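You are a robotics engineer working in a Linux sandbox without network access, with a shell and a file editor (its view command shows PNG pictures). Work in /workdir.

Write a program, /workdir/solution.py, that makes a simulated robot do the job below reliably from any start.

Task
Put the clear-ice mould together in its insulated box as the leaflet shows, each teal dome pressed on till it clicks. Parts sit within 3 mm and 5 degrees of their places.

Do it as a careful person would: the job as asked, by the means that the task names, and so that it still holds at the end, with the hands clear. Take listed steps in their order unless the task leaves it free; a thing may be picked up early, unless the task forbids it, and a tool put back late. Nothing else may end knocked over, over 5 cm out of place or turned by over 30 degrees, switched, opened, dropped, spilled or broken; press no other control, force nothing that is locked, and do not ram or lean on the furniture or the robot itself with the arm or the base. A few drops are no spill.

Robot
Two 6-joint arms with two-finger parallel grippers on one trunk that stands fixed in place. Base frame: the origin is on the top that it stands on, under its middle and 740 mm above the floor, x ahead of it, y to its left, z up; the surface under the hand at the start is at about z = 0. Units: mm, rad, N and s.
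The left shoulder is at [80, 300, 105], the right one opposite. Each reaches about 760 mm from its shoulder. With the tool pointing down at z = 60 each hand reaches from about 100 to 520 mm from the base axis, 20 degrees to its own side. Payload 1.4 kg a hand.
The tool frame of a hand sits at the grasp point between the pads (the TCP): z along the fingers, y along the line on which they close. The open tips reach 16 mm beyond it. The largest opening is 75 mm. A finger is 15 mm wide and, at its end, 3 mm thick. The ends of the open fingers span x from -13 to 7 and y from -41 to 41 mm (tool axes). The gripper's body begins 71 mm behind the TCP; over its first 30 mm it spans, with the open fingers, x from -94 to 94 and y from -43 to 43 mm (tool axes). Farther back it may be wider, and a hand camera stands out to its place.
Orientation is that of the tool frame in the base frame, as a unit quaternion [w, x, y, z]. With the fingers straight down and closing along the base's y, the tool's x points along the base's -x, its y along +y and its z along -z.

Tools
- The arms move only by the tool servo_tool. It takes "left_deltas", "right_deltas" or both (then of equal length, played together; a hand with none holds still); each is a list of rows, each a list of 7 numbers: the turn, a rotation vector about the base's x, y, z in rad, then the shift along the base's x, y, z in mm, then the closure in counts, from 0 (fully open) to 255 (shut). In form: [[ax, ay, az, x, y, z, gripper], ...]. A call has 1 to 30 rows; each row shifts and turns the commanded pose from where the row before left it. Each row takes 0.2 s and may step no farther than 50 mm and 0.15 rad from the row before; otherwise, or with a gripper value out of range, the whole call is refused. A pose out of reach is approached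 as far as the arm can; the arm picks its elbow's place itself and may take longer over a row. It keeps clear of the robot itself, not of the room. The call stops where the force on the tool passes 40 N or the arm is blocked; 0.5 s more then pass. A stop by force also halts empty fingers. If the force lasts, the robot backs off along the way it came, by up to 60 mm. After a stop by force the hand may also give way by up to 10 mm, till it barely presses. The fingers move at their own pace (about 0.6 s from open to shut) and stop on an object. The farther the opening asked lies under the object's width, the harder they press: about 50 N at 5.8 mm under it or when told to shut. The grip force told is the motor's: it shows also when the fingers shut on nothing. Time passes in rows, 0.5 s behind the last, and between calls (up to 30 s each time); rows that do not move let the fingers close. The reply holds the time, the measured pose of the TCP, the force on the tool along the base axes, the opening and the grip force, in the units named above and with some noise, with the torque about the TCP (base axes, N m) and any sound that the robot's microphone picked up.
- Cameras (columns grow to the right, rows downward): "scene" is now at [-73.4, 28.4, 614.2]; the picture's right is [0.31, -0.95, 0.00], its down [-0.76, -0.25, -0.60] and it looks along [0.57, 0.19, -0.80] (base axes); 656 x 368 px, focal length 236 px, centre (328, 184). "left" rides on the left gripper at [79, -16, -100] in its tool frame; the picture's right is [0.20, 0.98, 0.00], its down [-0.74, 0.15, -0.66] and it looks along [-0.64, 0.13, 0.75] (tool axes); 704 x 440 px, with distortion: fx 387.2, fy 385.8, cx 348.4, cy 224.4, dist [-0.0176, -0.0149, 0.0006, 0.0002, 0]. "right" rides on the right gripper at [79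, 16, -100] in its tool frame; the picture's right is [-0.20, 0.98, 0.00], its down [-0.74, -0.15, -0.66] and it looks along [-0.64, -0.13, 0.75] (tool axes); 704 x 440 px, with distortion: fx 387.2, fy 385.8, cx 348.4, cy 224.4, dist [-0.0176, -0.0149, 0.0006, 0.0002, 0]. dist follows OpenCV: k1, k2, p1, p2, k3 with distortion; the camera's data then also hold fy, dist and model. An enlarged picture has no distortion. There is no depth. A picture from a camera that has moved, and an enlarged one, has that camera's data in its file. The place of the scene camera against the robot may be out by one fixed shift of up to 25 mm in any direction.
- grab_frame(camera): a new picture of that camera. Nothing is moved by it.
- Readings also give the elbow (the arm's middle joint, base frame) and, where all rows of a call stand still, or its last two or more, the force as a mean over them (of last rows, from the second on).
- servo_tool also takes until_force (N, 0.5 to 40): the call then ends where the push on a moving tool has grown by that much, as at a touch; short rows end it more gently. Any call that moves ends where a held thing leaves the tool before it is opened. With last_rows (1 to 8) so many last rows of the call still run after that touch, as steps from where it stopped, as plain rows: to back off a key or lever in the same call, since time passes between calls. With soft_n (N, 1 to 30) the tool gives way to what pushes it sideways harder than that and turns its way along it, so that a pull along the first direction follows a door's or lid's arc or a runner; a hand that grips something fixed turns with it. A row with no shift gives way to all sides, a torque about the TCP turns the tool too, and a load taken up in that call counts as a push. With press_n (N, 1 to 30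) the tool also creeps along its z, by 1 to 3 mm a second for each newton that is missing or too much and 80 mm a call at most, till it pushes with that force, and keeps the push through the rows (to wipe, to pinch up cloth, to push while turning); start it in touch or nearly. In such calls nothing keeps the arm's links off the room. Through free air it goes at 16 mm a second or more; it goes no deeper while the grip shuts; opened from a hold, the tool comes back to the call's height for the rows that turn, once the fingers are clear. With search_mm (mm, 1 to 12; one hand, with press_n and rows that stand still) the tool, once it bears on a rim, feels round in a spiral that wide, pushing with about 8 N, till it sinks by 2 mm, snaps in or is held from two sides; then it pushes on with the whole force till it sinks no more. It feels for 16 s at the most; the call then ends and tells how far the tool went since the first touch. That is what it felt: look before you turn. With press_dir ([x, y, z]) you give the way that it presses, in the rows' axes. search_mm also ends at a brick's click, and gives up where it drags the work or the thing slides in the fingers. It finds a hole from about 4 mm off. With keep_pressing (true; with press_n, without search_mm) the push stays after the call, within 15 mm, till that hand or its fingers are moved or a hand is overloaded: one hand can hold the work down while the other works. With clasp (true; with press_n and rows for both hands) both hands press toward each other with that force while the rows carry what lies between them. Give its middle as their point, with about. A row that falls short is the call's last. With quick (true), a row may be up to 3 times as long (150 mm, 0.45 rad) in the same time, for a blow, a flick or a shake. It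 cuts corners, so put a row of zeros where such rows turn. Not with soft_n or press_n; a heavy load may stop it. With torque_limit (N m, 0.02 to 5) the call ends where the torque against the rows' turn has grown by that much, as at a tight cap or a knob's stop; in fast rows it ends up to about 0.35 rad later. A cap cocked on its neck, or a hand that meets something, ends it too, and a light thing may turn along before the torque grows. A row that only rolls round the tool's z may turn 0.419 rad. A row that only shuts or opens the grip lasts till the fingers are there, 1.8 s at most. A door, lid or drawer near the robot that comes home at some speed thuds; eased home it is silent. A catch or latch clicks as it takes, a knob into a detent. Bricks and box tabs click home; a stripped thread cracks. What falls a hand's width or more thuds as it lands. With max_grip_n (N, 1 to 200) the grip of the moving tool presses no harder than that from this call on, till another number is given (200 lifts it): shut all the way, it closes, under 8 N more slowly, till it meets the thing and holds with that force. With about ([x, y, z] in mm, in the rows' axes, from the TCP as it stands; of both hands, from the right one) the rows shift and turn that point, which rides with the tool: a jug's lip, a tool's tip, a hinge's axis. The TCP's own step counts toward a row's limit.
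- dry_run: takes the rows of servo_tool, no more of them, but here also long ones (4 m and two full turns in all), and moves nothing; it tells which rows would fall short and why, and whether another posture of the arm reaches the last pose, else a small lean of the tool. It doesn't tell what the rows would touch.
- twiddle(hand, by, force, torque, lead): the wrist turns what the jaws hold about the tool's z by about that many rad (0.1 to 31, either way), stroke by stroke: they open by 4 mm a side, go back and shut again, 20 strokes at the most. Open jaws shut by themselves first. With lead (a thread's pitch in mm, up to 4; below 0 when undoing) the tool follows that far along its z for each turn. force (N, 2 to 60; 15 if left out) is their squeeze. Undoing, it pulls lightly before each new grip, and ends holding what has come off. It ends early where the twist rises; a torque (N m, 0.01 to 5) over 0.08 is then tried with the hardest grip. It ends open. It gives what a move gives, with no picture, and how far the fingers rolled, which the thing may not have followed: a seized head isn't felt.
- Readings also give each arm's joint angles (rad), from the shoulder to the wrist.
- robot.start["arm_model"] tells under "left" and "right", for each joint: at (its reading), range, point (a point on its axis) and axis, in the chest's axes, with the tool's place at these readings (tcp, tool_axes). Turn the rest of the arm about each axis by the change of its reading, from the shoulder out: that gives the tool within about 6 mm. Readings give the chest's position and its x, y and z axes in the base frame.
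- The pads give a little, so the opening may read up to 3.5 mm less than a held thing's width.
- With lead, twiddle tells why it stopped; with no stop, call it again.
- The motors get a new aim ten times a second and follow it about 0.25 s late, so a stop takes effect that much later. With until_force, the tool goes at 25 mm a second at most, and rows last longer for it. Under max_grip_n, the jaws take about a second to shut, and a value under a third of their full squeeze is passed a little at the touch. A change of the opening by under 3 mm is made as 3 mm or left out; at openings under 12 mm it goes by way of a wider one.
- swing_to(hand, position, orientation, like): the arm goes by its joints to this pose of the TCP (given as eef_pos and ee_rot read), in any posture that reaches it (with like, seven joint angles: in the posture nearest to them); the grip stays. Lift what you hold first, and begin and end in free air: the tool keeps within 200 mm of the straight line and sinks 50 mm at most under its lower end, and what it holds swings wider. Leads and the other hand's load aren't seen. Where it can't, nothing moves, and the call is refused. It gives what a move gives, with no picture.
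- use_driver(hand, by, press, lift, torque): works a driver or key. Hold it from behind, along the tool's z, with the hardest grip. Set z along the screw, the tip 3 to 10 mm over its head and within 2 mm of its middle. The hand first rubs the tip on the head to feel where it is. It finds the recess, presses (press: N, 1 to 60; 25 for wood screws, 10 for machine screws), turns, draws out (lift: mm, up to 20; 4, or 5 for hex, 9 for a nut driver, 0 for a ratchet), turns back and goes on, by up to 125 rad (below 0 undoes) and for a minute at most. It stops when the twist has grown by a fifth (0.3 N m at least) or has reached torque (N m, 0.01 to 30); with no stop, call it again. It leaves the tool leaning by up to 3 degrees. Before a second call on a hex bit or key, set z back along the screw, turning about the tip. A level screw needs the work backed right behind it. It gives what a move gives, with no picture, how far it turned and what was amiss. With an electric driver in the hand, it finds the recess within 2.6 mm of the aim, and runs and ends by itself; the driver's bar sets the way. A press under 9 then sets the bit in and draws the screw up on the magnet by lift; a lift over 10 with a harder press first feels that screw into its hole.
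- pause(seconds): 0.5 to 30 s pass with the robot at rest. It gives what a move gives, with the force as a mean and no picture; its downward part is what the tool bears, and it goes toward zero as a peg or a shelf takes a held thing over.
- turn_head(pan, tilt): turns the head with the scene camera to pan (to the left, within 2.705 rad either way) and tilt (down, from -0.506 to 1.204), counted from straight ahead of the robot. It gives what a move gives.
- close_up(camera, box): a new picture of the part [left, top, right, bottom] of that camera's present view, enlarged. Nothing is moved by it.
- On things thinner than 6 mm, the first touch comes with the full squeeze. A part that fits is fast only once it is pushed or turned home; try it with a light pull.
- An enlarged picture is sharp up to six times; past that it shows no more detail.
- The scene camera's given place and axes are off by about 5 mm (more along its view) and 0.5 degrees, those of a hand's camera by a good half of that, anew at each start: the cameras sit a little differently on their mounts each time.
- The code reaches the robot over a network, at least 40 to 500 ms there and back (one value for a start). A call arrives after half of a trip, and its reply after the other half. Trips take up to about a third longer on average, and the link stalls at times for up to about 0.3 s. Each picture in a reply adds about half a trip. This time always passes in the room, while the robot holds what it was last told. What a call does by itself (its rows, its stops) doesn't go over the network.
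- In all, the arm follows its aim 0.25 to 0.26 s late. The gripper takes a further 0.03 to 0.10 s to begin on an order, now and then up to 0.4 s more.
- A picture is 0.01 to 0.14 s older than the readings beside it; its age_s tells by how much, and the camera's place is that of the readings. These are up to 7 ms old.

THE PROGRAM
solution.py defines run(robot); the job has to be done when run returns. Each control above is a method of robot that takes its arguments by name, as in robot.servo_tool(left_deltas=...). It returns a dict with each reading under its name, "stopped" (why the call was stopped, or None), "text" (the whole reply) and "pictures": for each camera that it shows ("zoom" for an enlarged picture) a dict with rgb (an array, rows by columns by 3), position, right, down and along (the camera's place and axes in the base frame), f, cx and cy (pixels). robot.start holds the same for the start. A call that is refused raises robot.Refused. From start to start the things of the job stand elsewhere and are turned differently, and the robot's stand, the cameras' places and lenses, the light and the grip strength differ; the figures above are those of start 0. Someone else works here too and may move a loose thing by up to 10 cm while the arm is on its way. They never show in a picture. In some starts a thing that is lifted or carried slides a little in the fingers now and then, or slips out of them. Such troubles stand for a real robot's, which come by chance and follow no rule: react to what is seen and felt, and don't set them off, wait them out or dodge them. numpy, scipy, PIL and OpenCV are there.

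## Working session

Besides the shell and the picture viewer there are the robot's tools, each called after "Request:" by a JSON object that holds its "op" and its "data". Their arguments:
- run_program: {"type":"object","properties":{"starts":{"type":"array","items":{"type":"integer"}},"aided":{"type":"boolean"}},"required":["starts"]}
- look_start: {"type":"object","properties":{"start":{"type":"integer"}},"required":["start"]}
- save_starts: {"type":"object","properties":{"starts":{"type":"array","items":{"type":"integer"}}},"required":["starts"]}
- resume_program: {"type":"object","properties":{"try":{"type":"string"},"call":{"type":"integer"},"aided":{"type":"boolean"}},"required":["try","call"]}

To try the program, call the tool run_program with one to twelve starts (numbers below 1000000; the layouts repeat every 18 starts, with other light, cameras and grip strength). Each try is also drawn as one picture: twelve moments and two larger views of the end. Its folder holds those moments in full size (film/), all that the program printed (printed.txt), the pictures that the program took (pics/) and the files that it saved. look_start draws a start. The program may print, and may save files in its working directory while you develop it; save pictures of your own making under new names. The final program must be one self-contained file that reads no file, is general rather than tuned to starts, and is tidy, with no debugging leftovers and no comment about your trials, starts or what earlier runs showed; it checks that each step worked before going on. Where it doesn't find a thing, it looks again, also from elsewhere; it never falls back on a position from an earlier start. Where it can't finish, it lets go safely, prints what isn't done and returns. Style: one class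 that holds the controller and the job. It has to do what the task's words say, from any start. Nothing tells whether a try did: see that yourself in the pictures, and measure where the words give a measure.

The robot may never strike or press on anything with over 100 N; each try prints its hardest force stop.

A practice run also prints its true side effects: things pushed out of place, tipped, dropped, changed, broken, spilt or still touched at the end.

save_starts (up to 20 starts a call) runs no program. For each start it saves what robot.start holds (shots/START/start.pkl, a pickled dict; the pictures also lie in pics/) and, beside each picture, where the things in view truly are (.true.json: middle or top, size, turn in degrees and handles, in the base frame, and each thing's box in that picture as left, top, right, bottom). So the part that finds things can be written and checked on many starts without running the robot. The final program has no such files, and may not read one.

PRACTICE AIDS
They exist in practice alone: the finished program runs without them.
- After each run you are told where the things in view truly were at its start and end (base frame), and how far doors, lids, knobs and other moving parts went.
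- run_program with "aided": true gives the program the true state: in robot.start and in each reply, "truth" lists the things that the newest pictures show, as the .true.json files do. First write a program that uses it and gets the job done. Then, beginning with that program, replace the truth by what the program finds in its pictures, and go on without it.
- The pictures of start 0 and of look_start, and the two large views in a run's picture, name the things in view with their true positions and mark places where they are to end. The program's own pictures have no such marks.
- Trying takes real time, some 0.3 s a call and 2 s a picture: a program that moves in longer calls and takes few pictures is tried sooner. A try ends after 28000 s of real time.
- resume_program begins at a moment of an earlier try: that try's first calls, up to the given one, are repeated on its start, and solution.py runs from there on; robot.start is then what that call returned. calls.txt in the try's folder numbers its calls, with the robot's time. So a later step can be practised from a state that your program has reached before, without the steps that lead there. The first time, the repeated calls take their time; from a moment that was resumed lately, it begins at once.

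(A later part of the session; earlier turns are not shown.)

```bash
cd /workdir; sed -n 1,360p src/e_job.py
```

```text
# ---------------------------------------------------------------- the controller and the job

# An arm's errors in the filter, and how large they may be.
OFFSET, PLAY, BACKLASH, SAG, BASE, TOOL, DRIFT, MOUNT = (slice(6 * i, 6 * i + 6) for i in range(8))
ARM_DOUBT = np.r_[[.02] * 6, [.0012] * 6, [.0015] * 6, 0, .005, .005, .02, .02, 0, [.01] * 3, [6] * 3, [.02] * 3, [3] * 3,
                  [.002] * 3, [.5] * 3, [.004] * 3, 1.7, 1.7, 3]
PICTURE_DOUBT = np.array([.0004, .0004, .0006, .08, .08, .2])
GRIP_DOUBT = np.array([.012, .03, .008, 1.2, .3, 1.2])
SLIDE_DOUBT = np.array([.004, .05, .003, 2, .1, 2])
DEAD_BAND = np.array([.0018, .0015, .002, .0018, .002, .0025])
LIFTS = [(0, 0), (.15, 0), (.3, 0), (.5, 0), (.75, 0), (0, .3), (.2, .25), (.4, .4), (0, .6), (.7, .5)]
PARKS = np.array([(1.05, -.35, .25, -.25, 0, 0), (.1, .3, -.3, -.2, 0, 0), (1.8, .3, -.3, -.2, 0, 0)])
ARM_BASES = [(*shoulder(hand)[:2], 0, *size) for hand in SIDE for size in ((38, 102, 3, 65), (0, 0, 63, 127))]
PRESS = 32                  # the hardest push on a dome
DETOUR = 4                  # the cost of putting a part down on the way
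MOVES = 36                  # the most that are tried in all


def level(T):
    """The frame at a pose's origin that has the base's axes, as seen from that pose."""
    return pose(T[:3, :3].T)


def on_table(body, across, turn):
    return np.array([.002, .002, turn * (not body.kind.round or lean(body.T) > .3), across, across, .3])


class MouldBuilder:
    def __init__(self, robot):
        self.robot, self.bodies, self.arms, self.cleared, self.setbacks, self.clicks = robot, [], {}, [], [], 0
        self.x, self.P = np.zeros(0), np.zeros((0, 0))
        self.scene = self.allot([.01] * 3 + [13] * 3)
        self.box = self.holder = self.overview = None
        for hand in SIDE:
            limits = (np.array(robot.start['arm_model'][hand]['range'])[[0, 1, 3, 4, 5, 6]].T - JOINT_ZERO) * JOINT_SIGN[hand]
            self.arms[hand] = Record(errors=self.allot(ARM_DOUBT), low=limits.min(0), high=limits.max(0), q=None, command=None,
                                     aim=None, opening=75, gap=75, load=None, parked=None, anchored=False)
            self.arms[hand].low[2] = -1.22
            self.x[self.arms[hand].errors][BACKLASH] = -.002 * np.array([1, 0, 0, .5, 1, .7])
        self.read(robot.start)
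        for hand, arm in self.arms.items():
            arm.command, arm.aim = forward(hand, arm.q)[0], arm.q

    # ------------------------------------------------------------ the filter

    def allot(self, doubt):
        n = len(self.x)
        self.x, self.P = np.r_[self.x, np.zeros(len(doubt))], np.pad(self.P, (0, len(doubt)))
        self.P[n:, n:] = np.diag(np.square(doubt))
        return slice(n, len(self.x))

    def add_body(self, kind):
        self.bodies.append(Record(kind=kind, T=None, hand=None, seat=None, index=self.allot(np.ones(6))))
        return self.bodies[-1]

    def loosen(self, body, doubt, frame=np.eye(4)):
        root = adjoint(frame) * doubt
        self.P[body.index, body.index] += root @ root.T

    def reset(self, body, T, doubt, frame=np.eye(4)):
        body.T, self.P[body.index], self.P[:, body.index] = T, 0, 0
        self.loosen(body, doubt, frame)

    def read(self, reply):
        """Takes in the readings. What an arm's model does not explain is forgotten as the arm moves on."""
        for hand, arm in self.arms.items():
            q = (np.array(reply[hand + '_joint angles'])[[0, 1, 3, 4, 5, 6]] - JOINT_ZERO) * JOINT_SIGN[hand]
            T, points, axes = forward(hand, q)
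            J = np.cross(axes, T[:3, 3] - points)
            q += np.linalg.solve(J @ J.T + 200 ** 2 * np.eye(6), J @ (reply[hand + '_eef_pos'] - T[:3, 3]))
            step = np.zeros(6) if arm.q is None else q - arm.q
            keep = np.ones(len(ARM_DOUBT))
            keep[PLAY] = np.exp(-np.maximum(np.abs(step) - .0008, 0) / .003)
            keep[DRIFT] = np.exp(-max(norm(step) - .003, 0) / .6)
            F, k = np.diag(keep), arm.errors
            F[PLAY, BACKLASH] = np.diag((1 - keep[PLAY]) * np.sign(step))
            self.x[k], self.P[k] = F @ self.x[k], F @ self.P[k]
            self.P[:, k] = self.P[:, k] @ F.T
            self.P[k, k] += np.diag((1 - keep ** 2) * ARM_DOUBT ** 2)
            arm.q, arm.gap, arm.force = q, reply[hand + '_finger_gap'], np.array(reply[hand + '_contact_force'])

    def tool_model(self, hand, q):
        """Where the tool truly is at these readings."""
        e = self.x[self.arms[hand].errors]
        T = forward(hand, q + e[OFFSET] + e[PLAY] + e[SAG] * gravity_load(*forward(hand, q)))[0]
        return shift(shoulder(hand)) @ twist(e[BASE]) @ shift(-shoulder(hand)) @ T @ twist(e[TOOL] + e[DRIFT])

    def postures(self, hand, T):
        """The readings at which the tool truly has these poses."""
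        aim = T
        for _ in range(4):
            aim = T @ inv(self.tool_model(hand, inverse(hand, aim))) @ aim
        return inverse(hand, aim)

    def tool(self, hand):
        return self.tool_model(hand, self.arms[hand].q)

    def where(self, body):
        return self.tool(body.hand) @ body.T if body.hand else body.T

    def tool_slopes(self, hand):
        """The tool's twist for a change in each of the filter's numbers."""
        arm, J = self.arms[hand], np.zeros((6, len(self.x)))
        T, points, axes = forward(hand, arm.q)
        own = J[:, arm.errors]
        own[:, OFFSET] = own[:, PLAY] = np.r_[axes.T, np.cross(points, axes).T]
        own[:, SAG] = own[:, OFFSET] * gravity_load(T, points, axes)
        own[:, BASE] = adjoint(shift(shoulder(hand)))
        own[:, TOOL] = own[:, DRIFT] = adjoint(self.tool(hand))
        return J

    def camera(self, pic):
        """The camera's true pose, and its twist for a change in each of the filter's numbers."""
        if pic.camera == 'scene':
            e, J = self.x[self.scene], np.zeros((6, len(self.x)))
            T = shift(e[3:]) @ pic.told @ pose(rot(e[:3]))
            J[:, self.scene] = np.c_[adjoint(T)[:, :3], np.eye(6)[:, 3:]]
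            return T, J
        k, J = self.arms[pic.camera].errors, self.tool_slopes(pic.camera)
        T = self.tool(pic.camera) @ camera_mount(pic.camera) @ twist(self.x[k][MOUNT])
        J[:, k][:, MOUNT] = adjoint(T)
        return T, J

    def cover(self, pic, body):
        """The solids that may hide a body, in the base frame."""
        solids = [s for other in self.bodies if other is not body and other.T is not None
                  and norm(self.where(other)[:3, 3] - self.where(body)[:3, 3]) < 300
                  for s in moved(self.where(other), other.kind.form.solids)]
        for hand, arm in self.arms.items():
            solids += moved(self.tool(hand), gripper_solids(arm.gap))
            if hand != pic.camera:
                solids += moved(self.tool(hand), [block((30, 110), (-40, 40), (-135, -88)), block((-85, 0), (-40, 40), (-200, -100))])
                centres = link_spheres(forward(hand, arm.q)[1])
                solids += [hull(np.concatenate([c + corners(*[(-32, 32)] * 3) for c in centres[[i, j]]])) for i, j in ((0, 3), (3, 7), (7, 8))]
        if body.kind.foot and not body.hand and body.seat is None:
            solids += moved(body.T, [block((-130, 130), (-90, 90), (-6, 14.5))])
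        return solids

    def track(self, pic, body, least=.52, trial=False):
        """Fits a body to a picture. Returns the fit if enough of the outline is there, and takes it in unless it is a trial."""
        camera, J = self.camera(pic)
        T = self.where(body)
        H = adjoint(inv(T)) @ ((self.tool_slopes(body.hand) if body.hand else 0) - J)
        if body.index:
            H[:, body.index] += np.eye(6)
        noise = adjoint(inv(T) @ pose(camera[:3, :3], T[:3, 3])) * PICTURE_DOUBT
        cover = moved(inv(camera), self.cover(pic, body)) if body.index else []
        fit = fit_outline(pic, body.kind.form, inv(camera) @ T, H @ self.P @ H.T + noise @ noise.T, cover)
        if fit is None or fit.share < least or fit.hits < 16 or fit.u @ fit.u > 30:
            return None
        gain = self.P @ H.T @ inv(fit.root).T
        if trial:
            fit.T = T @ twist(gain[body.index] @ fit.u)
            return fit
        self.x += gain @ fit.u
        self.P -= gain @ (np.eye(6) - fit.covariance) @ gain.T
        for other in self.bodies:
            if other.T is not None:
                other.T = other.T @ twist(self.x[other.index])
            self.x[other.index] = 0
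        return fit

    # ------------------------------------------------------------ looking

    def shoot(self, camera):
        return picture(camera, self.robot.grab_frame(camera=camera)['pictures'][camera])

    def enlarge(self, pic, *bodies, margin=15):
        """A new picture of the part of a camera's view that holds these bodies."""
        points = np.concatenate([apply(inv(self.camera(pic)[0]) @ self.where(b), extent(b.kind, margin)) for b in bodies])
        uv = np.clip(project(pic, points), 0, pic.size)
        half = pic.size / 2 * np.clip((np.ptp(uv, axis=0) / pic.size).max(), 1 / 6, 1)
        middle = np.clip((uv.min(0) + uv.max(0)) / 2, half, pic.size - half)
        reply = self.robot.close_up(camera=pic.camera, box=[int(v) for v in np.r_[middle - half, middle + half]])
        return picture(pic.camera, reply['pictures']['zoom'])

    def look(self, camera, *bodies, least=.52):
        """Tracks the bodies in one new picture, and tells whether the last of them was seen."""
        pic = self.enlarge(self.overview, *bodies) if camera == 'scene' else self.shoot(camera)
        return [self.track(pic, body, least) for body in bodies][-1] is not None

    def calibrate_camera(self, pic):
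        self.track(pic, Record(kind=Record(form=finger_shape(75)), T=np.eye(4), hand=pic.camera, index=None), least=.4)

    def loose(self, kind):
        return [b for b in self.bodies if b.kind is kind and b.seat is None and b.T is not None and not b.hand]

    def missing(self, kind):
        return kind.count - sum(b.kind is kind and b.T is not None for b in self.bodies)

    def guesses(self, pic, kind):
        if kind is not LONG:
            return blobs(pic, self.camera(pic)[0], kind, 7)
        shorts = [b.T for b in self.loose(SHORT)]
        if len(shorts) < 2:
            return []
        way = shorts[1][:3, 3] - shorts[0][:3, 3]
        self.holder = pose(spin(Z, np.arctan2(way[1], way[0])), shorts[0][:3, 3] + way / 2)
        away = np.sign(self.holder[:3, 1] @ (self.holder[:3, 3] - self.box.T[:3, 3]))
        return [self.holder @ shift(row * away * 36.2 * Y) for row in (1, 2, -1, -2)]

    def suppose(self, body, T):
        body.T = T
        self.reset(body, T, on_table(body, *body.kind.sought), level(T) @ shift(body.kind.middle * (T[:3, 2] - Z)))

    def search(self, pic, kind):
        """Looks in a picture for the things of a kind that are not known yet, standing or fallen over."""
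        eye = self.camera(pic)[0][:3, 3]
        for T in self.guesses(pic, kind):
            others = [b for b in self.bodies if b.T is not None and not b.hand and (b.kind is kind or b.kind is BOX)]
            known = any(outside(apply(inv(b.T), T[:3, 3]), *b.kind.footprint) < (22 if b.kind is SHORT else 8) for b in others)
            if known or not self.missing(kind):
                continue
            body = next((b for b in self.bodies if b.kind is kind and b.T is None), None) or self.add_body(kind)
            self.suppose(body, T)
            near, fits = self.enlarge(pic, body, margin=25), []
            for rest in [np.eye(4)] + kind.fallen:
                lower = kind.middle - apply(rest, kind.middle * Z)[2]
                self.suppose(body, shift((T[:3, 3] - eye) * (1, 1, 0) * lower / eye[2]) @ T @ rest)
                fits += filter(None, [self.track(near, body, .45, trial=True)])
                if fits and fits[0].share > .9:
                    break
            if fits:
                self.suppose(body, max(fits, key=lambda fit: fit.hits * fit.share ** 2).T)
            fit = fits and self.track(near, body, kind.least, trial=True)
            if fit and fit.hits > .5 * len(trace(near, kind.form, inv(self.camera(near)[0]) @ body.T, []).uv) * kind.least:
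                self.track(near, body)
            else:
                body.T = None

    def find(self, *kinds):
        """Looks for all things of these kinds: from the head, from the head with the arms elsewhere, then with the hands."""
        for posture in range(len(PARKS)):
            if any(map(self.missing, kinds)):
                self.park(*SIDE, posture=posture)
                self.overview = self.shoot('scene')
                for kind in filter(self.missing, kinds):
                    self.search(self.overview, kind)
        for x, y in ((420, 300), (260, 0), (260, 500), (420, 620), (540, 0), (420, -300), (200, -200)):
            hand = 'left' if y > 0 else 'right'
            if any(map(self.missing, kinds)) and self.view(hand, (x, y, 0), 380):
                pic = self.shoot(hand)
                for kind in filter(self.missing, kinds):
                    self.search(pic, kind)

    def view(self, hand, point, distance, roll=0.):
        """Brings a hand's camera to look at a point."""
        mount = camera_mount(hand)
        R = tool_turn(np.arange(0, 2 * np.pi, .2)[:, None], np.radians(np.arange(-30, 30, 6))).reshape(-1, 3, 3)
        self.park(other_hand(hand))
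        q = self.postures(hand, pose(R, point - R @ apply(mount, distance * unit((0, -.25, 1)))))
        cost = self.strain(hand, q) + 3 * self.crowding(hand, q, self.obstacles(), 75, 30) + (q[:, 5] - roll) ** 2 / 2
        return cost.min() < 6 and self.travel(hand, q[cost.argmin()], 75)

    # ------------------------------------------------------------ room to move

    def obstacles(self, without=None, more=()):
        """What stands on the table, as upright blocks."""
        rows = [(0, 0, 0, 0, 0, 40, 700)]                                                       # the head's mast
        if self.box:
            rows.append((self.box.T[0, 3] + 220, self.box.T[1, 3], 0, 110, 150, 0, 300))       # the leaflet behind the box
        placed = [(b.kind, b.T) for b in self.bodies if b.T is not None and not b.hand and b is not without]
        for kind, T in placed + list(more):
            rows += [(*apply(T, (x, y, 0))[:2], heading(T), a, b, r, T[2, 3] + top) for x, y, a, b, r, top in kind.bulk]
        return np.array(rows)

    def crowding(self, hand, q, obstacles, gap, wary=0., load=None):
        """How near these postures come to anything: 1 at a touch, and falling off with the clearance."""
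        spheres = hand_spheres(hand, gap)
        if load:
            points = apply(load.T, extent(load.kind, 0))
            spheres = np.r_[spheres, np.c_[points, np.tile((2, 4), (len(points), 1))]]
        told, joints, _ = forward(hand, q)
        links, other = link_spheres(joints), other_hand(hand)
        radius, soft = np.r_[spheres[:, 3:], np.tile((42, 15), (5, 1))].T
        true, told = (np.concatenate([apply(T, spheres[:, :3]), links[:, 4:]], 1) for T in (self.tool_model(hand, q), told))
        room, own = np.minimum(true[..., 2], clearance(true, obstacles)), clearance(told, ARM_BASES)
        for centre in np.r_[link_spheres(forward(other, self.arms[other].q)[1]), apply(self.tool(other), [(0, 0, -30), (50, 0, -100), (-44, 0, -90)])]:
            own = np.minimum(own, norm(told - centre) - 75)
        for i in range(3):
            own[:, :-5] = np.minimum(own[:, :-5], norm(told[:, :-5] - links[:, i, None]) - 35)
        return np.exp(np.minimum(np.maximum((radius - room) / (soft + wary), (radius - own) / (soft + wary + 8)), 20)).max(1)

    def strain(self, hand, q):
        arm = self.arms[hand]
        margin = np.minimum(q - arm.low - np.eye(6)[2] * .2, arm.high - q)
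        cost = np.exp(-margin / .12).sum(-1) * 3 + .3 * q[..., 4] ** 4 + .04 * q[..., 5] ** 2
        return np.where((margin > .045).all(-1) & (np.abs(q[..., 4]) < 1.25), cost, np.inf)

    def rate(self, hand, kind, T, obstacles, route=None):
        """The cost of each turn of a part at T and each hold on it: to take it there, or to bring it there by a route."""
        holds = (kind.turns[:, None] @ kind.grips).reshape(-1, 4, 4)
        tools, tight = T @ holds, route or self.in_box(T)
        if route:
            ready = shift(route[0][1] * Z) @ T @ route[0][0] @ holds
            stops = [T @ route[-1][0] @ holds if kind is CUP else tools, ready, backed(ready, 20)]
        else:
            stops = [tools] + [backed(tools, back, kind.foot) for back in (35, 70)]
        tilt = np.arccos(np.clip(-tools[:, 2, 2], -1, 1))
        cost = np.where((tilt < 1.15) & (np.abs(tools[:, 2, 1]) < .12), 0, np.inf)
        for stop in stops:
            i = np.flatnonzero(np.isfinite(cost))
            q = self.postures(hand, stop[i])
            strain = self.strain(hand, q)
            if route is DOME.route and stop is tools:
                strain = np.maximum(strain, self.strain(hand, q + yielding(hand, q, -12 * Z))) + np.maximum(PRESS - hardest_press(hand, q), 0) / 4
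            fine = np.isfinite(strain)
            crowding = self.crowding(hand, q[fine], obstacles, kind.release if tight else kind.opening)
            strain[fine] += np.where(crowding < 1, 3 * crowding, np.inf)
            cost[i] = np.maximum(cost[i], strain)
        for failed in (tool for h, tool in self.setbacks if h == hand):
            cost += (norm((tools - failed)[:, :3, 3]) < 30) * (1.5 + 2 * (norm((tools - failed)[:, :3, :3].reshape(-1, 9)) < .4))
        cost += tilt ** 2 / 2 + 2 * np.maximum(tilt - .55, 0)
        return cost.reshape(len(kind.turns), -1) + (apply(kind.grips, [PAD])[:, 0, 0] / 90) ** 2

    def in_box(self, T):
        return outside(apply(inv(self.box.T), T[:3, 3]), *BOX.footprint) < 0

    # ------------------------------------------------------------ moving

    def send(self, hand, path, force=0 * Z, **options):
        """Leads the joints through a path. A moving joint's aim runs ahead of it by its friction, and further if it
        has stalled; the others are relieved. With a force, the aims lie beyond by as much as the joints yield to it."""
        arm, rows = self.arms[hand], []
        last, lead, aim = arm.q, arm.aim - arm.q - DROOP, arm.q + DROOP
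        for q in [*path, path[-1]]:
            way = np.sign(q - last) * (np.abs(q - last) > DEAD_BAND)
            friction = FRICTION + LOAD_FRICTION * np.abs(gravity_load(*forward(hand, q)))
            lead = np.where(way, way * (friction + .8 * np.clip(lead * way - friction, 0, .8 * friction)), lead)
            aim, last = np.where(way, q + DROOP + lead, aim), np.where(way, q, last)
            T = forward(hand, np.clip(aim + yielding(hand, q, force), arm.low + .012, arm.high - .012))[0]
            row = np.r_[rotvec(T @ inv(arm.command)), T[:3, 3] - arm.command[:3, 3]]
            n = int(max(norm(row[:3]) / .145, norm(row[3:]) / 48)) + 1
            rows += [[*map(float, row / n), int(round(255 * (1 - arm.opening / 75)))]] * n
            arm.command, arm.aim, arm.parked = T, aim, None
        for i in range(0, len(rows), 30):
            reply = self.robot.servo_tool(**{hand + '_deltas': rows[i:i + 30]}, **options)
            self.read(reply)
            self.clicks += 'snap' in reply['text'] or 'click' in reply['text']
            if reply['stopped'] or 'out of reach' in reply['text']:
                arm.command, arm.aim, arm.anchored = forward(hand, arm.q)[0], arm.q, False
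                break
        if arm.load and arm.gap < max(arm.load.kind.width - 6, 1.5):
            raise InterruptedError(f'the {arm.load.kind.name} has slipped out')
        return reply

    def glide(self, hand, goal, step=15., **options):
        """Moves the tool along a straight line."""
        start = self.tool(hand)
        turn, way = rotvec(goal @ inv(start)), goal[:3, 3] - start[:3, 3]
        n = int(max(norm(way) / step, norm(turn) / step * 200)) + 1
        s = np.arange(1, n + 1)[:, None] / n
        return self.send(hand, self.postures(hand, pose(rot(s * turn) @ start[:3, :3], start[:3, 3] + s * way)), **options)

    def travel(self, hand, goal, opening=None):
        """Moves the arm by its joints, and tells whether it got there."""
        arm = self.arms[hand]
        for lifts in (LIFTS, LIFTS[3:]):
```

```bash
cd /workdir; sed -n 360,710p src/e_job.py
```

```text
        for lifts in (LIFTS, LIFTS[3:]):
            self.anchor(hand)
            path = self.path(hand, goal, lifts, max(arm.gap, opening or 0))
            arm.opening = opening or arm.opening
            self.send(hand, path)
            if np.abs(arm.q - goal).max() < .08:
                self.anchor(hand)
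                return True
        return False

    def path(self, hand, goal, lifts, gap):
        """The postures on the way to a goal, raised by as much as gives the arm room."""
        arm = self.arms[hand]
        s = np.linspace(0, 1, 61)[:, None]
        along, up = smooth((s - .12) / .76), smooth(np.minimum(s, 1 - s) / .3)
        obstacles, best = self.obstacles(), (np.inf, None)
        for lift in lifts:
            path = np.clip(arm.q + along * (goal - arm.q) - up * np.r_[0, lift, 0, 0, 0], arm.low + .02, arm.high - .02)
            T = forward(hand, path)[0]
            pace = np.max([norm(np.diff(T[:, :3, 3], axis=0)) / 38, norm(np.diff(path, axis=0)) / .15,
                           norm(np.diff(T[:, :3, :3], axis=0).reshape(-1, 9)) / .17], 0) + 1e-6
            crowding = self.crowding(hand, path[1:], obstacles, gap, 20, arm.load)
            cost = pace @ (1 + 40 * crowding ** 2) + 1000 * np.maximum(crowding - .9, 0).sum() + 10 * np.maximum(110 - wrist_reach(hand, path), 0).sum()
            if cost < best[0]:
                best = cost, path, np.r_[0, pace.cumsum()]
        _, path, pace = best
        n = int(pace[-1]) + 4
        speed = np.minimum(np.minimum(np.arange(1, n + 1) / 2.5, np.arange(n, 0, -1) ** 1.5 / 8), 1)
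        at = speed.cumsum() / speed.sum() * pace[-1]
        return np.stack([np.interp(at, pace, joint) for joint in path.T], 1)

    def park(self, *hands, posture=0):
        for hand in hands:
            if self.arms[hand].parked != posture and self.travel(hand, PARKS[posture] * (SIDE[hand], 1, 1, 1, 1, 1)):
                self.arms[hand].parked = posture

    def anchor(self, hand):
        """Makes the robot's command known, by giving it outright."""
        arm = self.arms[hand]
        if not arm.anchored:
            aim = raised(hand, arm.q, 15)
            T = forward(hand, aim)[0]
            with suppress(self.robot.Refused):
                self.read(self.robot.swing_to(hand=hand, position=T[:3, 3].tolist(),
                                              orientation=np.roll(Rotation.from_matrix(T[:3, :3]).as_quat(), 1).tolist()))
                arm.command, arm.aim, arm.anchored = T, aim, True

    def line_up(self, hand, goal, points, slack, tries=6):
        """Brings points that ride on the tool to where they are at the goal. The fine work is done by the wrist, and by
        the shoulder for the height, as the big joints move in jerks. Tells whether the points were there already."""
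        arm = self.arms[hand]
        for n in range(tries):
            at = apply(self.tool(hand), points)
            miss = apply(goal, points) - at
            rise = miss[:, 2].mean() * (abs(miss[:, 2].mean()) > 2.2)
            if norm(miss[:, :2]).max() < slack and not rise:
                return n == 0
            if norm(miss[:, :2].mean(0)) > 4.5 and n < 2:
                self.glide(hand, goal, 4)
                continue
            _, pivots, axes = forward(hand, arm.q)
            J = np.cross(axes[3:], at[:, None] - pivots[3:])[..., :2].transpose(0, 2, 1).reshape(-1, 3)
            wrist = np.linalg.solve(J.T @ J + 15 ** 2 * np.eye(3), J.T @ miss[:, :2].ravel())
            self.send(hand, [raised(hand, arm.q, .8 * rise) + np.r_[0, 0, 0, .9 * wrist]])
        return False

    def grip(self, hand, opening, **options):
        self.arms[hand].opening = opening
        self.send(hand, [self.arms[hand].q] * (6 if opening == 0 else 3), **options)

    # ------------------------------------------------------------ handling a part

    def take_hold(self, hand, part, hold):
        """Goes to a part by sight and closes the fingers on it. Tells whether they hold it."""
        kind, arm = part.kind, self.arms[hand]
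        opening = kind.release if self.in_box(part.T) else kind.opening
        self.park(other_hand(hand))
        if not self.travel(hand, self.postures(hand, backed(part.T @ hold, 70, kind.foot)), opening):
            return False
        for back, least in ((28, .5), (0, .4)):
            self.loosen(part, on_table(part, 3, .06 if kind.round else .015), level(part.T))
            if not self.look(hand, part, least=least):
                self.glide(hand, backed(part.T @ hold, 70, kind.foot))
                return False
            if back == 0:
                self.line_up(hand, backed(part.T @ hold, 28, kind.foot), [PAD], 2.5)
            self.glide(hand, backed(part.T @ hold, back, kind.foot), 8)
        self.line_up(hand, part.T @ hold, [PAD] if kind.round else [PAD - 30 * X, PAD + 30 * X], .8, 4)
        miss = inv(self.tool(hand) @ shift(PAD)) @ part.T @ hold @ shift(PAD)
        if norm(miss[:3, 3]) < 7:
            self.grip(hand, 0, max_grip_n=kind.squeeze)
        if not kind.width - 3.8 < arm.gap < kind.width + 2:
            self.grip(hand, opening)
            self.glide(hand, backed(self.tool(hand), 70, kind.foot))
            return False
        if kind.holes or kind.round and not self.in_box(part.T):
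            self.cleared += [apply(part.T, (x, 0, 0)) * (1, 1, 0) for x in kind.holes or [0]]
        T = shift(PAD) @ pose(spin(Y, rotvec(miss)[1]), miss[:3, 3] * (1, 0, 1)) @ shift(-PAD) @ inv(hold)
        part.hand, arm.load = hand, part
        self.reset(part, T, GRIP_DOUBT, inv(T) @ shift(PAD))
        return True

    def lift(self, hand):
        start = self.tool(hand)
        self.glide(hand, backed(start, 18, True), 6)
        self.glide(hand, backed(start, 70, self.arms[hand].load.kind.foot))

    def seat_pose(self, seat):
        """A seat's pose. Round parts stand upright in theirs."""
        T = seat.on.T @ seat.T
        return T if seat.on is self.box else pose(self.box.T[:3, :3], T[:3, 3])

    def marks(self, seat):
        """What a seat is sighted by: the box and the parts that carry the seat."""
        if seat.on is self.box:
            return [self.box] + [b for b in self.bodies if b.kind is LONG and b.seat and b.seat is not seat]
        return self.marks(seat.on.seat)[:1] + self.marks(seat.on.seat)[1:] * (seat.on.kind is not DECK) + [seat.on]

    def put(self, hand, part, seat, turn):
        """Brings the held part over its seat, lines it up by sight and lowers it. Tells whether it went home."""
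        kind, (gate, drop) = part.kind, seat.route[0]

        def aim(T, height=0):
            return self.tool_model(hand, raised(hand, self.postures(hand, self.seat_pose(seat) @ T @ turn @ inv(part.T)), height))

        if not self.travel(hand, self.postures(hand, backed(aim(gate, drop), 20))):
            return False
        for _ in range(3):
            self.loosen(part, SLIDE_DOUBT, inv(part.T) @ shift(PAD))
            for n in range(5):
                if not kind.round and n < 2:
                    self.look('scene', self.box, part)
                seen = self.look(hand, *self.marks(seat), part)
                if not seen:
                    self.loosen(part, 2 * SLIDE_DOUBT, inv(part.T) @ shift(PAD))
                elif self.line_up(hand, aim(gate, drop), self.keys(part), kind.slack) and n:
                    break
            if not seen:
                return False
            if self.lower(hand, part, seat.route, aim):
                return True
            self.glide(hand, aim(gate, drop + 8), 8)
            self.anchor(hand)
        return False

    def keys(self, part):
        """The ends of a held part's foot, in the tool's frame."""
        return apply(part.T, np.outer((-1, 1), X) * part.kind.footprint[0])

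    def lower(self, hand, part, route, aim):
        """Follows a part's route. It is sunk by the shoulder joint alone, which moves it straight down."""
        arm = self.arms[hand]
        for n, (T, drop) in enumerate(route):
            if n:
                self.glide(hand, aim(T, drop), 3)
            if n and drop:
                self.line_up(hand, aim(T, drop), self.keys(part), part.kind.slack, 4)
            for force in (0, 0, 0, 4, 8, None):
                above = self.where(part)[2, 3] - (aim(T) @ part.T)[2, 3]
                if above < (3.5 if force else 1.5) or force is None:
                    break
                self.send(hand, raised(hand, arm.q, -np.linspace(0, above + 1, int(above / 3) + 2)[1:]), -force * Z)
            if above > 4:
                return False
        return True

    def press(self, hand, clicks):
        """Presses a dome on, harder step by step, till one more click has been heard."""
        arm = self.arms[hand]
        start = arm.q
        for force in np.linspace(6, min(PRESS, hardest_press(hand, start)), 8):
            if self.send(hand, [raised(hand, start, -8)], -force * Z)['stopped'] or self.clicks > clicks:
                break
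        self.send(hand, [arm.q], -4 * Z)
        return self.clicks > clicks

    def let_go(self, hand):
        arm = self.arms[hand]
        part, arm.load = arm.load, None
        T, part.hand = self.where(part), None
        self.grip(hand, part.kind.release)
        self.reset(part, T, np.r_[.03, .03, .01, 2, 2, 2.5])
        start = self.tool(hand)
        self.glide(hand, backed(start, 24, part.kind.foot), 8)
        self.glide(hand, backed(start, 70, part.kind.foot))

    def seated(self, part, seat, hand=None):
        """Tells by sight whether a part sits in its seat. One that is not to be seen there has to be looked for."""
        part.seat, marks = seat, self.marks(seat)
        seen = [self.look(camera, *marks, part) for camera in (hand, 'scene') if camera]
        if not any(seen):
            self.park(*SIDE)
            seen = [self.look('scene', *marks, part)]
        for side in SIDE:
            if not any(seen) and self.view(side, part.T[:3, 3], 230):
                seen = [self.look(side, *marks, part)]
        off, (a, b, _) = inv(self.seat_pose(seat)) @ part.T, part.kind.footprint
        points = corners((-a, a), (-b, b), [part.kind.height / 2])
        if not any(seen):
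            part.T = None
        if not any(seen) or norm(np.abs(apply(off, points)) - np.abs(points)).max() > 3 or lean(off) > np.radians(5):
            part.seat = None
        return part.seat is not None

    # ------------------------------------------------------------ planning

    def ratings(self, kind, T, obstacles, route=None):
        return np.array([self.rate(hand, kind, T, obstacles, route) for hand in SIDE])

    def transfer(self, part, seat, take, put):
        """The best hand and hold to bring a part to a seat, from the ratings of both places."""
        both, turns = take.min(1) + put.min(1), part.kind.turns
        h, g = np.unravel_index(both.argmin(), both.shape)
        first, second = turns[take[h, :, g].argmin()], turns[put[h, :, g].argmin()]
        return Record(part=part, seat=seat, hand=list(SIDE)[h], cost=both[h, g], hold=first @ part.kind.grips[g], turn=second @ inv(first))

    def resting_place(self, kind, T):
        return Record(on=self.box, T=inv(self.box.T) @ T, route=[(level(T) @ shift(2 * kind.foot * Z) @ inv(level(T)), 12), (np.eye(4), 0)], final=False)

    def detour(self, part, take, put):
        """The best move to a place from which a part can go on to its seat: along its groove, or where the table is cleared."""
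        kind, obstacles, places, moves = part.kind, self.obstacles(part), [], []
        if kind is SHORT and not self.in_box(part.T):
            places = [part.T @ shift((inv(part.T) @ self.holder)[0, 3] * share * X) for share in (.4, 1, 2)[:1 if self.loose(SHORT)[1:] else 3]]
        if kind.round:
            spots = [p for p in self.cleared if all(norm(b.T[:2, 3] - p[:2]) > 70 for b in self.bodies if b.T is not None and b is not part)]
            places = [shift(p) @ rest for p in spots for rest in (kind.fallen if kind is VENT else [np.eye(4)])]
        for T in places:
            seat, again = self.resting_place(kind, T), self.ratings(kind, T, obstacles)
            move = self.transfer(part, seat, take, again)
            move.cost += self.transfer(part, seat, again, put).cost + DETOUR
            moves.append(move)
        return moves

    def plan(self, kind, seats):
        """Chooses the next move: the hardest seat first, and with it the part that leaves the best for the rest."""
        parts = self.loose(kind)
        stray = next((p for p in parts if self.in_box(p.T)), None)
        if stray:
            parts, seats = [stray], [min(seats, key=lambda s: norm((self.seat_pose(s) - stray.T)[:3, 3]))]
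        poses = [self.seat_pose(s) for s in seats]
        take = [self.ratings(kind, p.T, self.obstacles(p)) for p in parts]
        put = [self.ratings(kind, T, self.obstacles(stray), kind.route) for T in poses]
        last = [self.ratings(kind, T, self.obstacles(stray, [(kind, o) for o in poses if o is not T]), kind.route).min() for T in poses]
        first = int(np.argmax(np.minimum(last, 50) + [1e-3 * b.min() for b in put]))
        moves = {(i, j): self.transfer(p, s, take[i], put[j]) for i, p in enumerate(parts) for j, s in enumerate(seats)}
        shares = [(order[first], first, sum(min(moves[i, j].cost, 12) * (1 + .2 * (j == first)) for j, i in enumerate(order) if i < len(parts)))
                  for order in permutations(range(max(len(parts), len(seats))), len(seats)) if order[first] < len(parts)]
        ranked = [s[:2] for s in sorted(shares, key=lambda s: s[2])] + sorted(moves, key=lambda pair: moves[pair].cost)
        for i, j in dict.fromkeys(ranked):
            detours = self.detour(parts[i], take[i], put[j]) if moves[i, j].cost > DETOUR + 3 else []
            best = min([moves[i, j]] + detours, key=lambda move: move.cost)
            if np.isfinite(best.cost):
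                return best
        raise RuntimeError(f'no hand can bring a {kind.name} to its place')

    # ------------------------------------------------------------ the job

    def carry(self, move):
        """Makes one move. A part that does not go in is put back, and a hold that failed is rated worse from then on."""
        hand, part, seat, kind = move.hand, move.part, move.seat, move.part.kind
        origin = part.T
        if not self.take_hold(hand, part, move.hold):
            self.setbacks.append((hand, origin @ move.hold))
            for body in [part] + (self.loose(SHORT) + self.loose(LONG)) * (kind is LONG):
                body.T = None
            return
        origin, clicks = self.where(part), self.clicks
        if kind.foot and not seat.final:
            self.glide(hand, shift((self.seat_pose(seat) - origin)[:3, 3] + 2 * Z) @ self.tool(hand), 6)
            return self.let_go(hand)
        self.lift(hand)
        home = self.put(hand, part, seat, move.turn)
        if not home:
            self.put(hand, part, self.resting_place(kind, origin), np.eye(4))
        elif kind is DOME and seat.final:
            home = self.press(hand, clicks)
        self.let_go(hand)
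        if not home or seat.final and not self.seated(part, seat, hand):
            self.setbacks.append((hand, self.seat_pose(seat) @ move.turn @ move.hold))

    def empty_seats(self):
        """The steps that are still to be done, in their order, each with its empty seats."""
        steps = []
        for kind, carrier, places in STEPS:
            seats = [Record(on=b, T=T, route=kind.route, final=True) for b in self.bodies if b.kind is carrier and (b.seat or b is self.box)
                     for T in places if not any(p.seat and p.seat.on is b and np.allclose(p.seat.T, T) for p in self.bodies)]
            steps += [(kind, seats)] * bool(seats)
        return steps

    def survey(self):
        """Finds the box, calibrates both arms on it, and finds the parts."""
        for hand in SIDE:
            self.calibrate_camera(picture(hand, self.robot.start['pictures'][hand]))
        self.find(BOX)
        if self.missing(BOX):
            raise RuntimeError('the box was not found')
        self.box = self.loose(BOX)[0]
        for hand in ('right', 'left'):
            for roll in (-.7, .7):
                if self.view(hand, apply(self.box.T, (0, 0, 60)), 330, roll):
                    pic = self.shoot(hand)
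                    self.calibrate_camera(pic)
                    self.track(pic, self.box)
        self.find(SHORT, LONG, DECK, CUP, DOME, VENT)

    def inspect(self):
        """With the hands clear, checks what shows of the finished mould."""
        self.park(*SIDE)
        for part in [b for kind in (DOME, VENT) for b in self.bodies if b.kind is kind and b.seat]:
            self.loosen(part, np.r_[.02, .02, 0, 1.5, 1.5, 1.5])
            self.seated(part, part.seat)

    def assemble(self):
        for _ in range(MOVES):
            if not self.empty_seats():
                self.inspect()
            if not self.empty_seats():
                return
            kind, seats = self.empty_seats()[0]
            self.find(*[SHORT] * (kind is LONG), kind)
            if not self.loose(kind):
                raise RuntimeError(f'a {kind.name} was not found')
            move = self.plan(kind, seats)
            try:
                self.carry(move)
            except InterruptedError:
                move.part.T = move.part.hand = self.arms[move.hand].load = None
                self.glide(move.hand, backed(self.tool(move.hand), 60, True))
        raise RuntimeError('too many moves have failed')

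    def run(self):
        try:
            self.survey()
            self.assemble()
        except (RuntimeError, self.robot.Refused) as error:
            print(f'Stopped: {error}.')
        for kind, _, _ in STEPS:
            left = kind.count - sum(b.kind is kind and b.seat is not None for b in self.bodies)
            if left:
                print(f'Not in place: {left} x {kind.name}')
        self.park(*SIDE)


def run(robot):
    MouldBuilder(robot).run()
```

```bash
cd /workdir; ls dev runs; cat dev/mk.py dev/ed.py dev/lib.py dev/ov.py dev/sum.sh dev/seg.sh
```

```text
dev:
a1.py
a2.py
a3.py
bundle.py
c1.py
c2.py
d1.py
dbg.py
ed.py
ex1.py
ex2.py
ex3.py
ex4.py
ex_base.py
f1.py
f2.py
f3.py
g1.py
g2.pkl
g2.py
g3.pkl
g3.py
g4.pkl
g4.py
g5.py
g6.py
g7.py
geo.py
k1.py
k2.py
k3.py
k4.py
kin.py
lib.py
m1.py
m2.py
m3.py
m4.py
mk.py
mont.py
ov.py
p1.py
p2.py
p3.py
p4.py
s1.py
s2.py
s3.py
s4.py
seg.sh
shapes.py
sum.sh
t1.py
tail.py
v1.py
x_dry.py
x_fric.py
z1.py

runs:
002_start0
003_start9
004_start5
004_start9
005_start9
006_start9
007_start9
008_start9
009_start5
009_start9
010_start0
010_start9
011_start0
011_start12
011_start3
011_start9
012_start12
013_start0
013_start1
013_start11
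013_start12
013_start13
013_start15
013_start17
013_start2
013_start4
013_start6
013_start7
013_start9
"""mk.py [stop=kind] [resume=path] [final]"""
import sys,glob,zlib,base64
o=dict(a.split('=') if '=' in a else (a,1) for a in sys.argv[1:])
s=''.join(open(f).read() for f in sorted(glob.glob('/workdir/src/[a-z]_*.py')))
if 'final' not in o:
    res=base64.b64encode(zlib.compress(open(o['resume'],'rb').read())).decode() if 'resume' in o else ''
    s+='\nSTOP=%r\nRESUME=%r\n'%(o.get('stop',''),res)+open('/workdir/dev/tail.py').read()
    if 'extra' in o: s+=open(o['extra']).read()
compile(s,'solution.py','exec'); open('/workdir/solution.py','w').write(s)
A,B,C,D,J,T=['/workdir/'+f for f in('src/a_kin.py','src/b_shapes.py','src/c_vision.py','src/d_parts.py','src/e_job.py','dev/tail.py')]
def sub(f,a,b,n=1):
    s=open(f).read(); assert s.count(a)>=1,(f,a); open(f,'w').write(s.replace(a,b) if n==0 else s.replace(a,b,n))
def cut(f,a,b,new):
    s=open(f).read(); i=s.index(a); j=s.index(b,i) if b else len(s); open(f,'w').write(s[:i]+new+s[j:])
import sys,pickle,time,inspect,json,glob,os
for _f in sorted(glob.glob('/workdir/src/[a-z]_*.py')): exec(compile(open(_f).read(),_f,'exec'),globals())
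from mont import montage
np.set_printoptions(precision=2,suppress=True,linewidth=180)
def draw(pic,traces,scale=1):
    im=cv2.resize(pic.rgb,None,fx=scale,fy=scale,interpolation=cv2.INTER_CUBIC)
    for t in traces:
        for p,h in zip(t.uv,getattr(t,'hit',np.zeros(len(t.uv),bool))):
            cv2.circle(im,tuple(np.round((p+.5)*scale-.5).astype(int).tolist()),1,(0,255,0) if h else (255,0,0),-1 if scale>1 else 1)
    return im
def defaults(fn): return {k:float(v.default) for k,v in inspect.signature(fn).parameters.items() if v.default is not inspect._empty}
def bundle(obs,poses,build,par,free,iters=(5,4,3,2.5,2.5),pri=(.03,10)):
    """obs: (pic,key,cover) ; poses[key]: world in camera; build(par)->[(shape,T)]"""
    keys=sorted(poses); n=len(free)
    for reach in iters:
        base=build(par); pert=[build({**par,k:par[k]+1e-3}) for k in free]
        H=np.diag(np.r_[np.full(n,.25),np.tile([pri[0]**-2]*3+[pri[1]**-2]*3,len(keys))]); g=np.zeros(len(H)); out=[]
        for pic,key,cover in obs:
            W=poses[key]; trs=[]
            for j,(sh,T) in enumerate(base):
                t=trace(pic,sh,W@T,list(cover)+[e for jj,(s2,T2) in enumerate(base) if jj!=j for e in moved(W@T2,s2.solids)])
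                if not len(t.uv): continue
                gain=max(1,np.sqrt(pic.f[0]/400)); find_edges(pic,t,reach*gain); trs.append(t)
                e,w,Jc=misfit(pic,t,W@T,.25*reach*gain*(reach>3)); Jc=Jc@adjoint(inv(W@T)); Js=np.zeros((len(e),n))
                for a,b in enumerate(pert):
                    s2,T2=b[j]; P2=outline(s2,inv(W@T)[:3,3]).points
                    if len(P2)==len(sh.edges)+2*len(sh.lathe): Js[:,a]=((project(pic,apply(W@T2,P2[t.index]))-t.uv)*t.normal).sum(1)/1e-3
                ix=np.r_[np.arange(n),n+6*keys.index(key)+np.arange(6)]; Jm=np.c_[Js,Jc]
                H[np.ix_(ix,ix)]+=Jm.T@(w[:,None]*Jm); g[ix]+=Jm.T@(w*e)
            out.append(trs)
        d=-np.linalg.solve(H,g)
        for a,k in enumerate(free): par[k]+=d[a]
        for a,k in enumerate(keys): poses[k]=twist(d[n+6*a:n+6*a+6])@poses[k]
    sd=np.sqrt(np.diag(np.linalg.inv(H)))
    print(' '.join(f'{k}={par[k]:.2f}({sd[a]:.2f})' for a,k in enumerate(free)),'hit',np.array([np.concatenate([t.hit for t in o]).mean() for o in out if o]))
    return out
def restore(run,k,idx=None,start=0):
    d=glob.glob('/workdir/runs/%s*'%run)[0]; f=sorted(glob.glob(d+'/s%03d_%s.pkl'%(k,'*' if idx is None else idx)))[0]
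    st,pic,i=pickle.load(open(f,'rb')); j=MouldBuilder(Record(start=pickle.load(open(f'/workdir/shots/{start}/start.pkl','rb'))))
    kinds={k.name:k for k in (BOX,*[x[0] for x in STEPS])}
    for b in st['bodies']: b.kind=kinds[b.kind]
    j.__dict__.update(st); pic.rgb=cv2.imread(d+'/p%03d.png'%k)[...,::-1].copy(); pic.planes={}
    return j,pic,j.bodies[i]
import sys,glob,cv2,os
from mont import montage
d=glob.glob('/workdir/runs/%s*'%sys.argv[1])[0]; idx=sys.argv[2].split(',')
ims=[cv2.imread(d+('/p%03d.png'%int(i[1:]) if i[0]=='p' else '/o%03d.jpg'%int(i)))[...,::-1] for i in idx]
if os.path.exists('/workdir/pics/m.png'): os.remove('/workdir/pics/m.png')
montage(ims,'/workdir/pics/m.png',int(sys.argv[3]) if len(sys.argv)>3 else 2,float(sys.argv[4]) if len(sys.argv)>4 else 1,idx)
#!/bin/bash
# compact per-part summary of a run
for d in /workdir/runs/$1*; do echo "== $(basename $d)"; python3 - $d <<'P'
import sys,re
out=[];cur=''
for l in open(sys.argv[1]+'/log.txt'):
    m=re.match(r'\[(\d+) (\d+)\] +(.*)',l)
    if not m:
        if 'Error' in l: cur+=' '+l.strip()
        continue
    n,t,s=m.groups()
    if s.startswith('PLAN'):
        out.append(cur); g=re.match(r'PLAN (.*) (left|right) tilt (\S+)',s); cur='%s %s %s%s:'%(n,g[1][:5].strip(),g[2][0],g[3])
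    elif s.startswith('TAKE_HOLD F'): cur+=' nopick'
    elif s.startswith('LOWER F'): cur+=' LOWER-F@'+n
    elif s.startswith('PRESS F'): cur+=' PRESS-F@'+n
    elif s.startswith('SEATED'): cur+=' '+s[7:].replace('True ','').replace('-0.0','0').replace('0.0','0')
    elif s.startswith('!!'): snd=re.search(r'heard: ([^/]*)',s); cur+=' !'+(snd[1].strip() if snd else '')+(s[14:75] if not s.startswith('!! servo_tool None heard') else ''); want=bool(snd)
    elif s.startswith('move') and 'push' in s and cur.endswith('snap'): cur+='@'+s.split('push ')[1]
    elif s.startswith('INSPECT F'): cur+=' '+s
    elif s.startswith('NOTE'): cur+=' '+s[5:]
out.append(cur+' end@%s %ss'%(n,t)); print('\n'.join(out[1:]))
P
done
#!/bin/bash
awk -F'[][ ]' -v a=$2 -v b=$3 '$2>=a && $2<=b' /workdir/runs/$1*/log.txt | sed 's/-0\.0/0/g; s/ \+/ /g; s/\[ /[/g' | cut -c1-${4:-150}
```

```bash
cd /workdir; cat dev/tail.py; nproc; free -g
```

```text
# ======== dev harness
import pickle, time, traceback, copy, os, zlib, base64
np.set_printoptions(precision=1, suppress=True, linewidth=200)
_fit = fit_outline
LAST = {}
def fit_outline(*a):
    LAST['fit'] = f = _fit(*a); LAST['args'] = a
    return f
class Proxy:
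    def __init__(s, robot, job):
        s.r, s.job, s.n, s.start, s.Refused, s.t, s.truth = robot, job, 0, robot.start, robot.Refused, 0, {}
    def __getattr__(s, name):
        def call(**kw):
            r = getattr(s.r, name)(**kw); s.n += 1; s.t = r.get('time_s', s.t); s.last = r
            extra = [l for l in r['text'].split('\n') if l and not l.startswith(('time_s', 'left_', 'right_', 'chest', 'head pan', 'stops so far', 'left joints', 'right joints'))]
            if name in ('servo_tool', 'swing_to') and (extra or r['stopped']): s.job.note('  !!', name, r['stopped'], ' / '.join(extra)[:300])
            if 'truth' in r and name in ('grab_frame', 'close_up'): s.truth = r['truth']
            return r
        return call
def brief(T):
    return '(%.1f %.1f %.1f|%.1f %.1f %.1f)' % (*T[:3, 3], *np.degrees(Rotation.from_matrix(T[:3, :3]).as_euler('xyz')))
class Dev(MouldBuilder):
    def __init__(s, robot):
        s.f = open('log.txt', 'w'); s.moves = []; s.k = 0; s.t0 = time.time(); s.drawn = None
        p = Proxy(robot, s)
        if RESUME:
            s.robot = p; st = pickle.loads(zlib.decompress(base64.b64decode(RESUME))); s.restore(st); s.read(robot.start)
        else: super().__init__(p)
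    def note(s, *a):
        print('[%d %.0f]' % (s.robot.n, s.robot.t), *a, file=s.f, flush=True)
    def state(s):
        st = copy.deepcopy({k: v for k, v in s.__dict__.items() if k not in ('f', 'moves', 'k', 't0', 'robot', 'drawn', 'overview')}, {id(k): k.name for k in (BOX, *[x[0] for x in STEPS])})
        if hasattr(s, 'overview'): st['overview'] = Record(**{**s.overview.__dict__, 'rgb': None, 'planes': {}})
        return st
    def restore(s, st):
        kinds = {k.name: k for k in (BOX, *[x[0] for x in STEPS])}
        for b in st['bodies']: b.kind = kinds[b.kind]
        s.__dict__.update(st)
    def send(s, hand, path, force=0 * Z, **o):
        a = s.arms[hand]; q0 = a.q.copy(); r = super().send(hand, path, force, **o)
        cq = inverse(hand, a.command); e = forward(hand, a.q)[0][:3, 3] - forward(hand, path[-1])[0][:3, 3]
        s.moves.append(dict(n=s.robot.n, hand=hand, q0=q0, path=np.array(path), q=a.q.copy(), cmd=cq, force=force if force.any() else None, F=a.force))
        s.note('    move', hand[0], len(path), brief(s.where(a.load)) if a.load else 'z %.1f' % s.tool(hand)[2, 3], 'e', e, 'eq', np.round((a.q - path[-1]) * 1e3).astype(int), 'F', np.round(a.force).astype(int), 'gap', a.gap, '' if not force.any() else 'push %.0f' % norm(force))
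        return r
    def flush(s):
        if s.drawn: cv2.imwrite('o%03d.jpg' % s.drawn[2], s.drawn[1][..., ::-1], [1, 90])
    def track(s, pic, body, *a, **k):
        if not s.drawn or s.drawn[0] is not pic:
            s.flush(); s.k += 1; s.drawn = (pic, pic.rgb.copy(), s.k)
            cv2.imwrite('p%03d.png' % s.k, pic.rgb[..., ::-1])
        if body.index and not os.path.exists('s%03d_%d.pkl' % (s.k, body.index.start)):
            pickle.dump((s.state(), Record(**{**pic.__dict__, 'rgb': None, 'planes': {}}), [b is body for b in s.bodies].index(True)), open('s%03d_%d.pkl' % (s.k, body.index.start), 'wb'))
        r = super().track(pic, body, *a, **k); f = LAST['fit']
        if f and not (k.get('trial') and r and len(a) and a[0] < .5):
            for p, h in zip(f.trace.uv, f.trace.hit): cv2.circle(s.drawn[1], tuple(np.round(p).astype(int).tolist()), 1, ((0, 255, 0) if r else (255, 255, 0)) if h else (255, 0, 0), 1)
        name = getattr(body.kind, 'name', 'fingers')
        s.note('  o%03d' % s.k, pic.camera, name, 'held' if body.hand else 'trial' if k.get('trial') else '', 'OK' if r else 'FAIL', f and 'share %.2f hits %d u2 %.1f d %s %s' % (f.share, f.hits, f.u @ f.u, np.degrees(f.root @ f.u)[:3], (f.root @ f.u)[3:]), brief(s.where(body)) if r and body.index else '')
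        return r
    def plan(s, kind, seats):
        pickle.dump(s.state(), open('state_%d.pkl' % s.robot.n, 'wb'))
        if kind.name == STOP: raise RuntimeError('dev stop')
        p = super().plan(kind, seats)
        s.note('PLAN', kind.name, p.hand, 'tilt %.0f' % np.degrees(np.arccos(-(p.part.T @ p.hold)[2, 2])), 'grip', apply(p.hold, PAD), 'cost %.1f' % p.cost, brief(p.part.T), '->', brief(s.seat_pose(p.seat)))
        if not p.seat.final: s.note('NOTE detour')
        if lean(p.part.T) > .3: s.note('NOTE fallen')
        return p
    def seated(s, part, seat, hand=None):
        r = super().seated(part, seat, hand); o = part.T is not None and inv(s.seat_pose(seat)) @ part.T
        s.note('SEATED' if hand else 'INSPECT', r, '(%.1f %.1f %.1f|%.1f)' % (*o[:3, 3], np.degrees(lean(o))) if part.T is not None else 'unseen')
        return r
    def carry(s, m):
        try: return super().carry(m)
        except InterruptedError as e:
            s.note('NOTE SLIP', s.robot.n, brief(s.where(m.part))); raise
def _wrap(name):
    def f(s, *a, **k):
        r = getattr(super(Dev, s), name)(*a, **k); s.note(name.upper(), r)
        return r
    setattr(Dev, name, f)
for _n in ('take_hold', 'put', 'lower', 'press', 'survey', 'let_go'):
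    if hasattr(MouldBuilder, _n): _wrap(_n)
def run(robot):
    j = Dev(robot)
    if RESUME: j.survey = lambda: None
    try: j.run()
    except Exception:
        j.note(traceback.format_exc()); print(traceback.format_exc()[-200:])
    j.flush(); pickle.dump(j.moves, open('moves.pkl', 'wb'))
    print('calls', j.robot.n, 'robot s', j.robot.t, 'real s', round(time.time() - j.t0))
2
               total        used        free      shared  buff/cache   available
Mem:               3           0           2           0           0           3
Swap:              0           0           0
```

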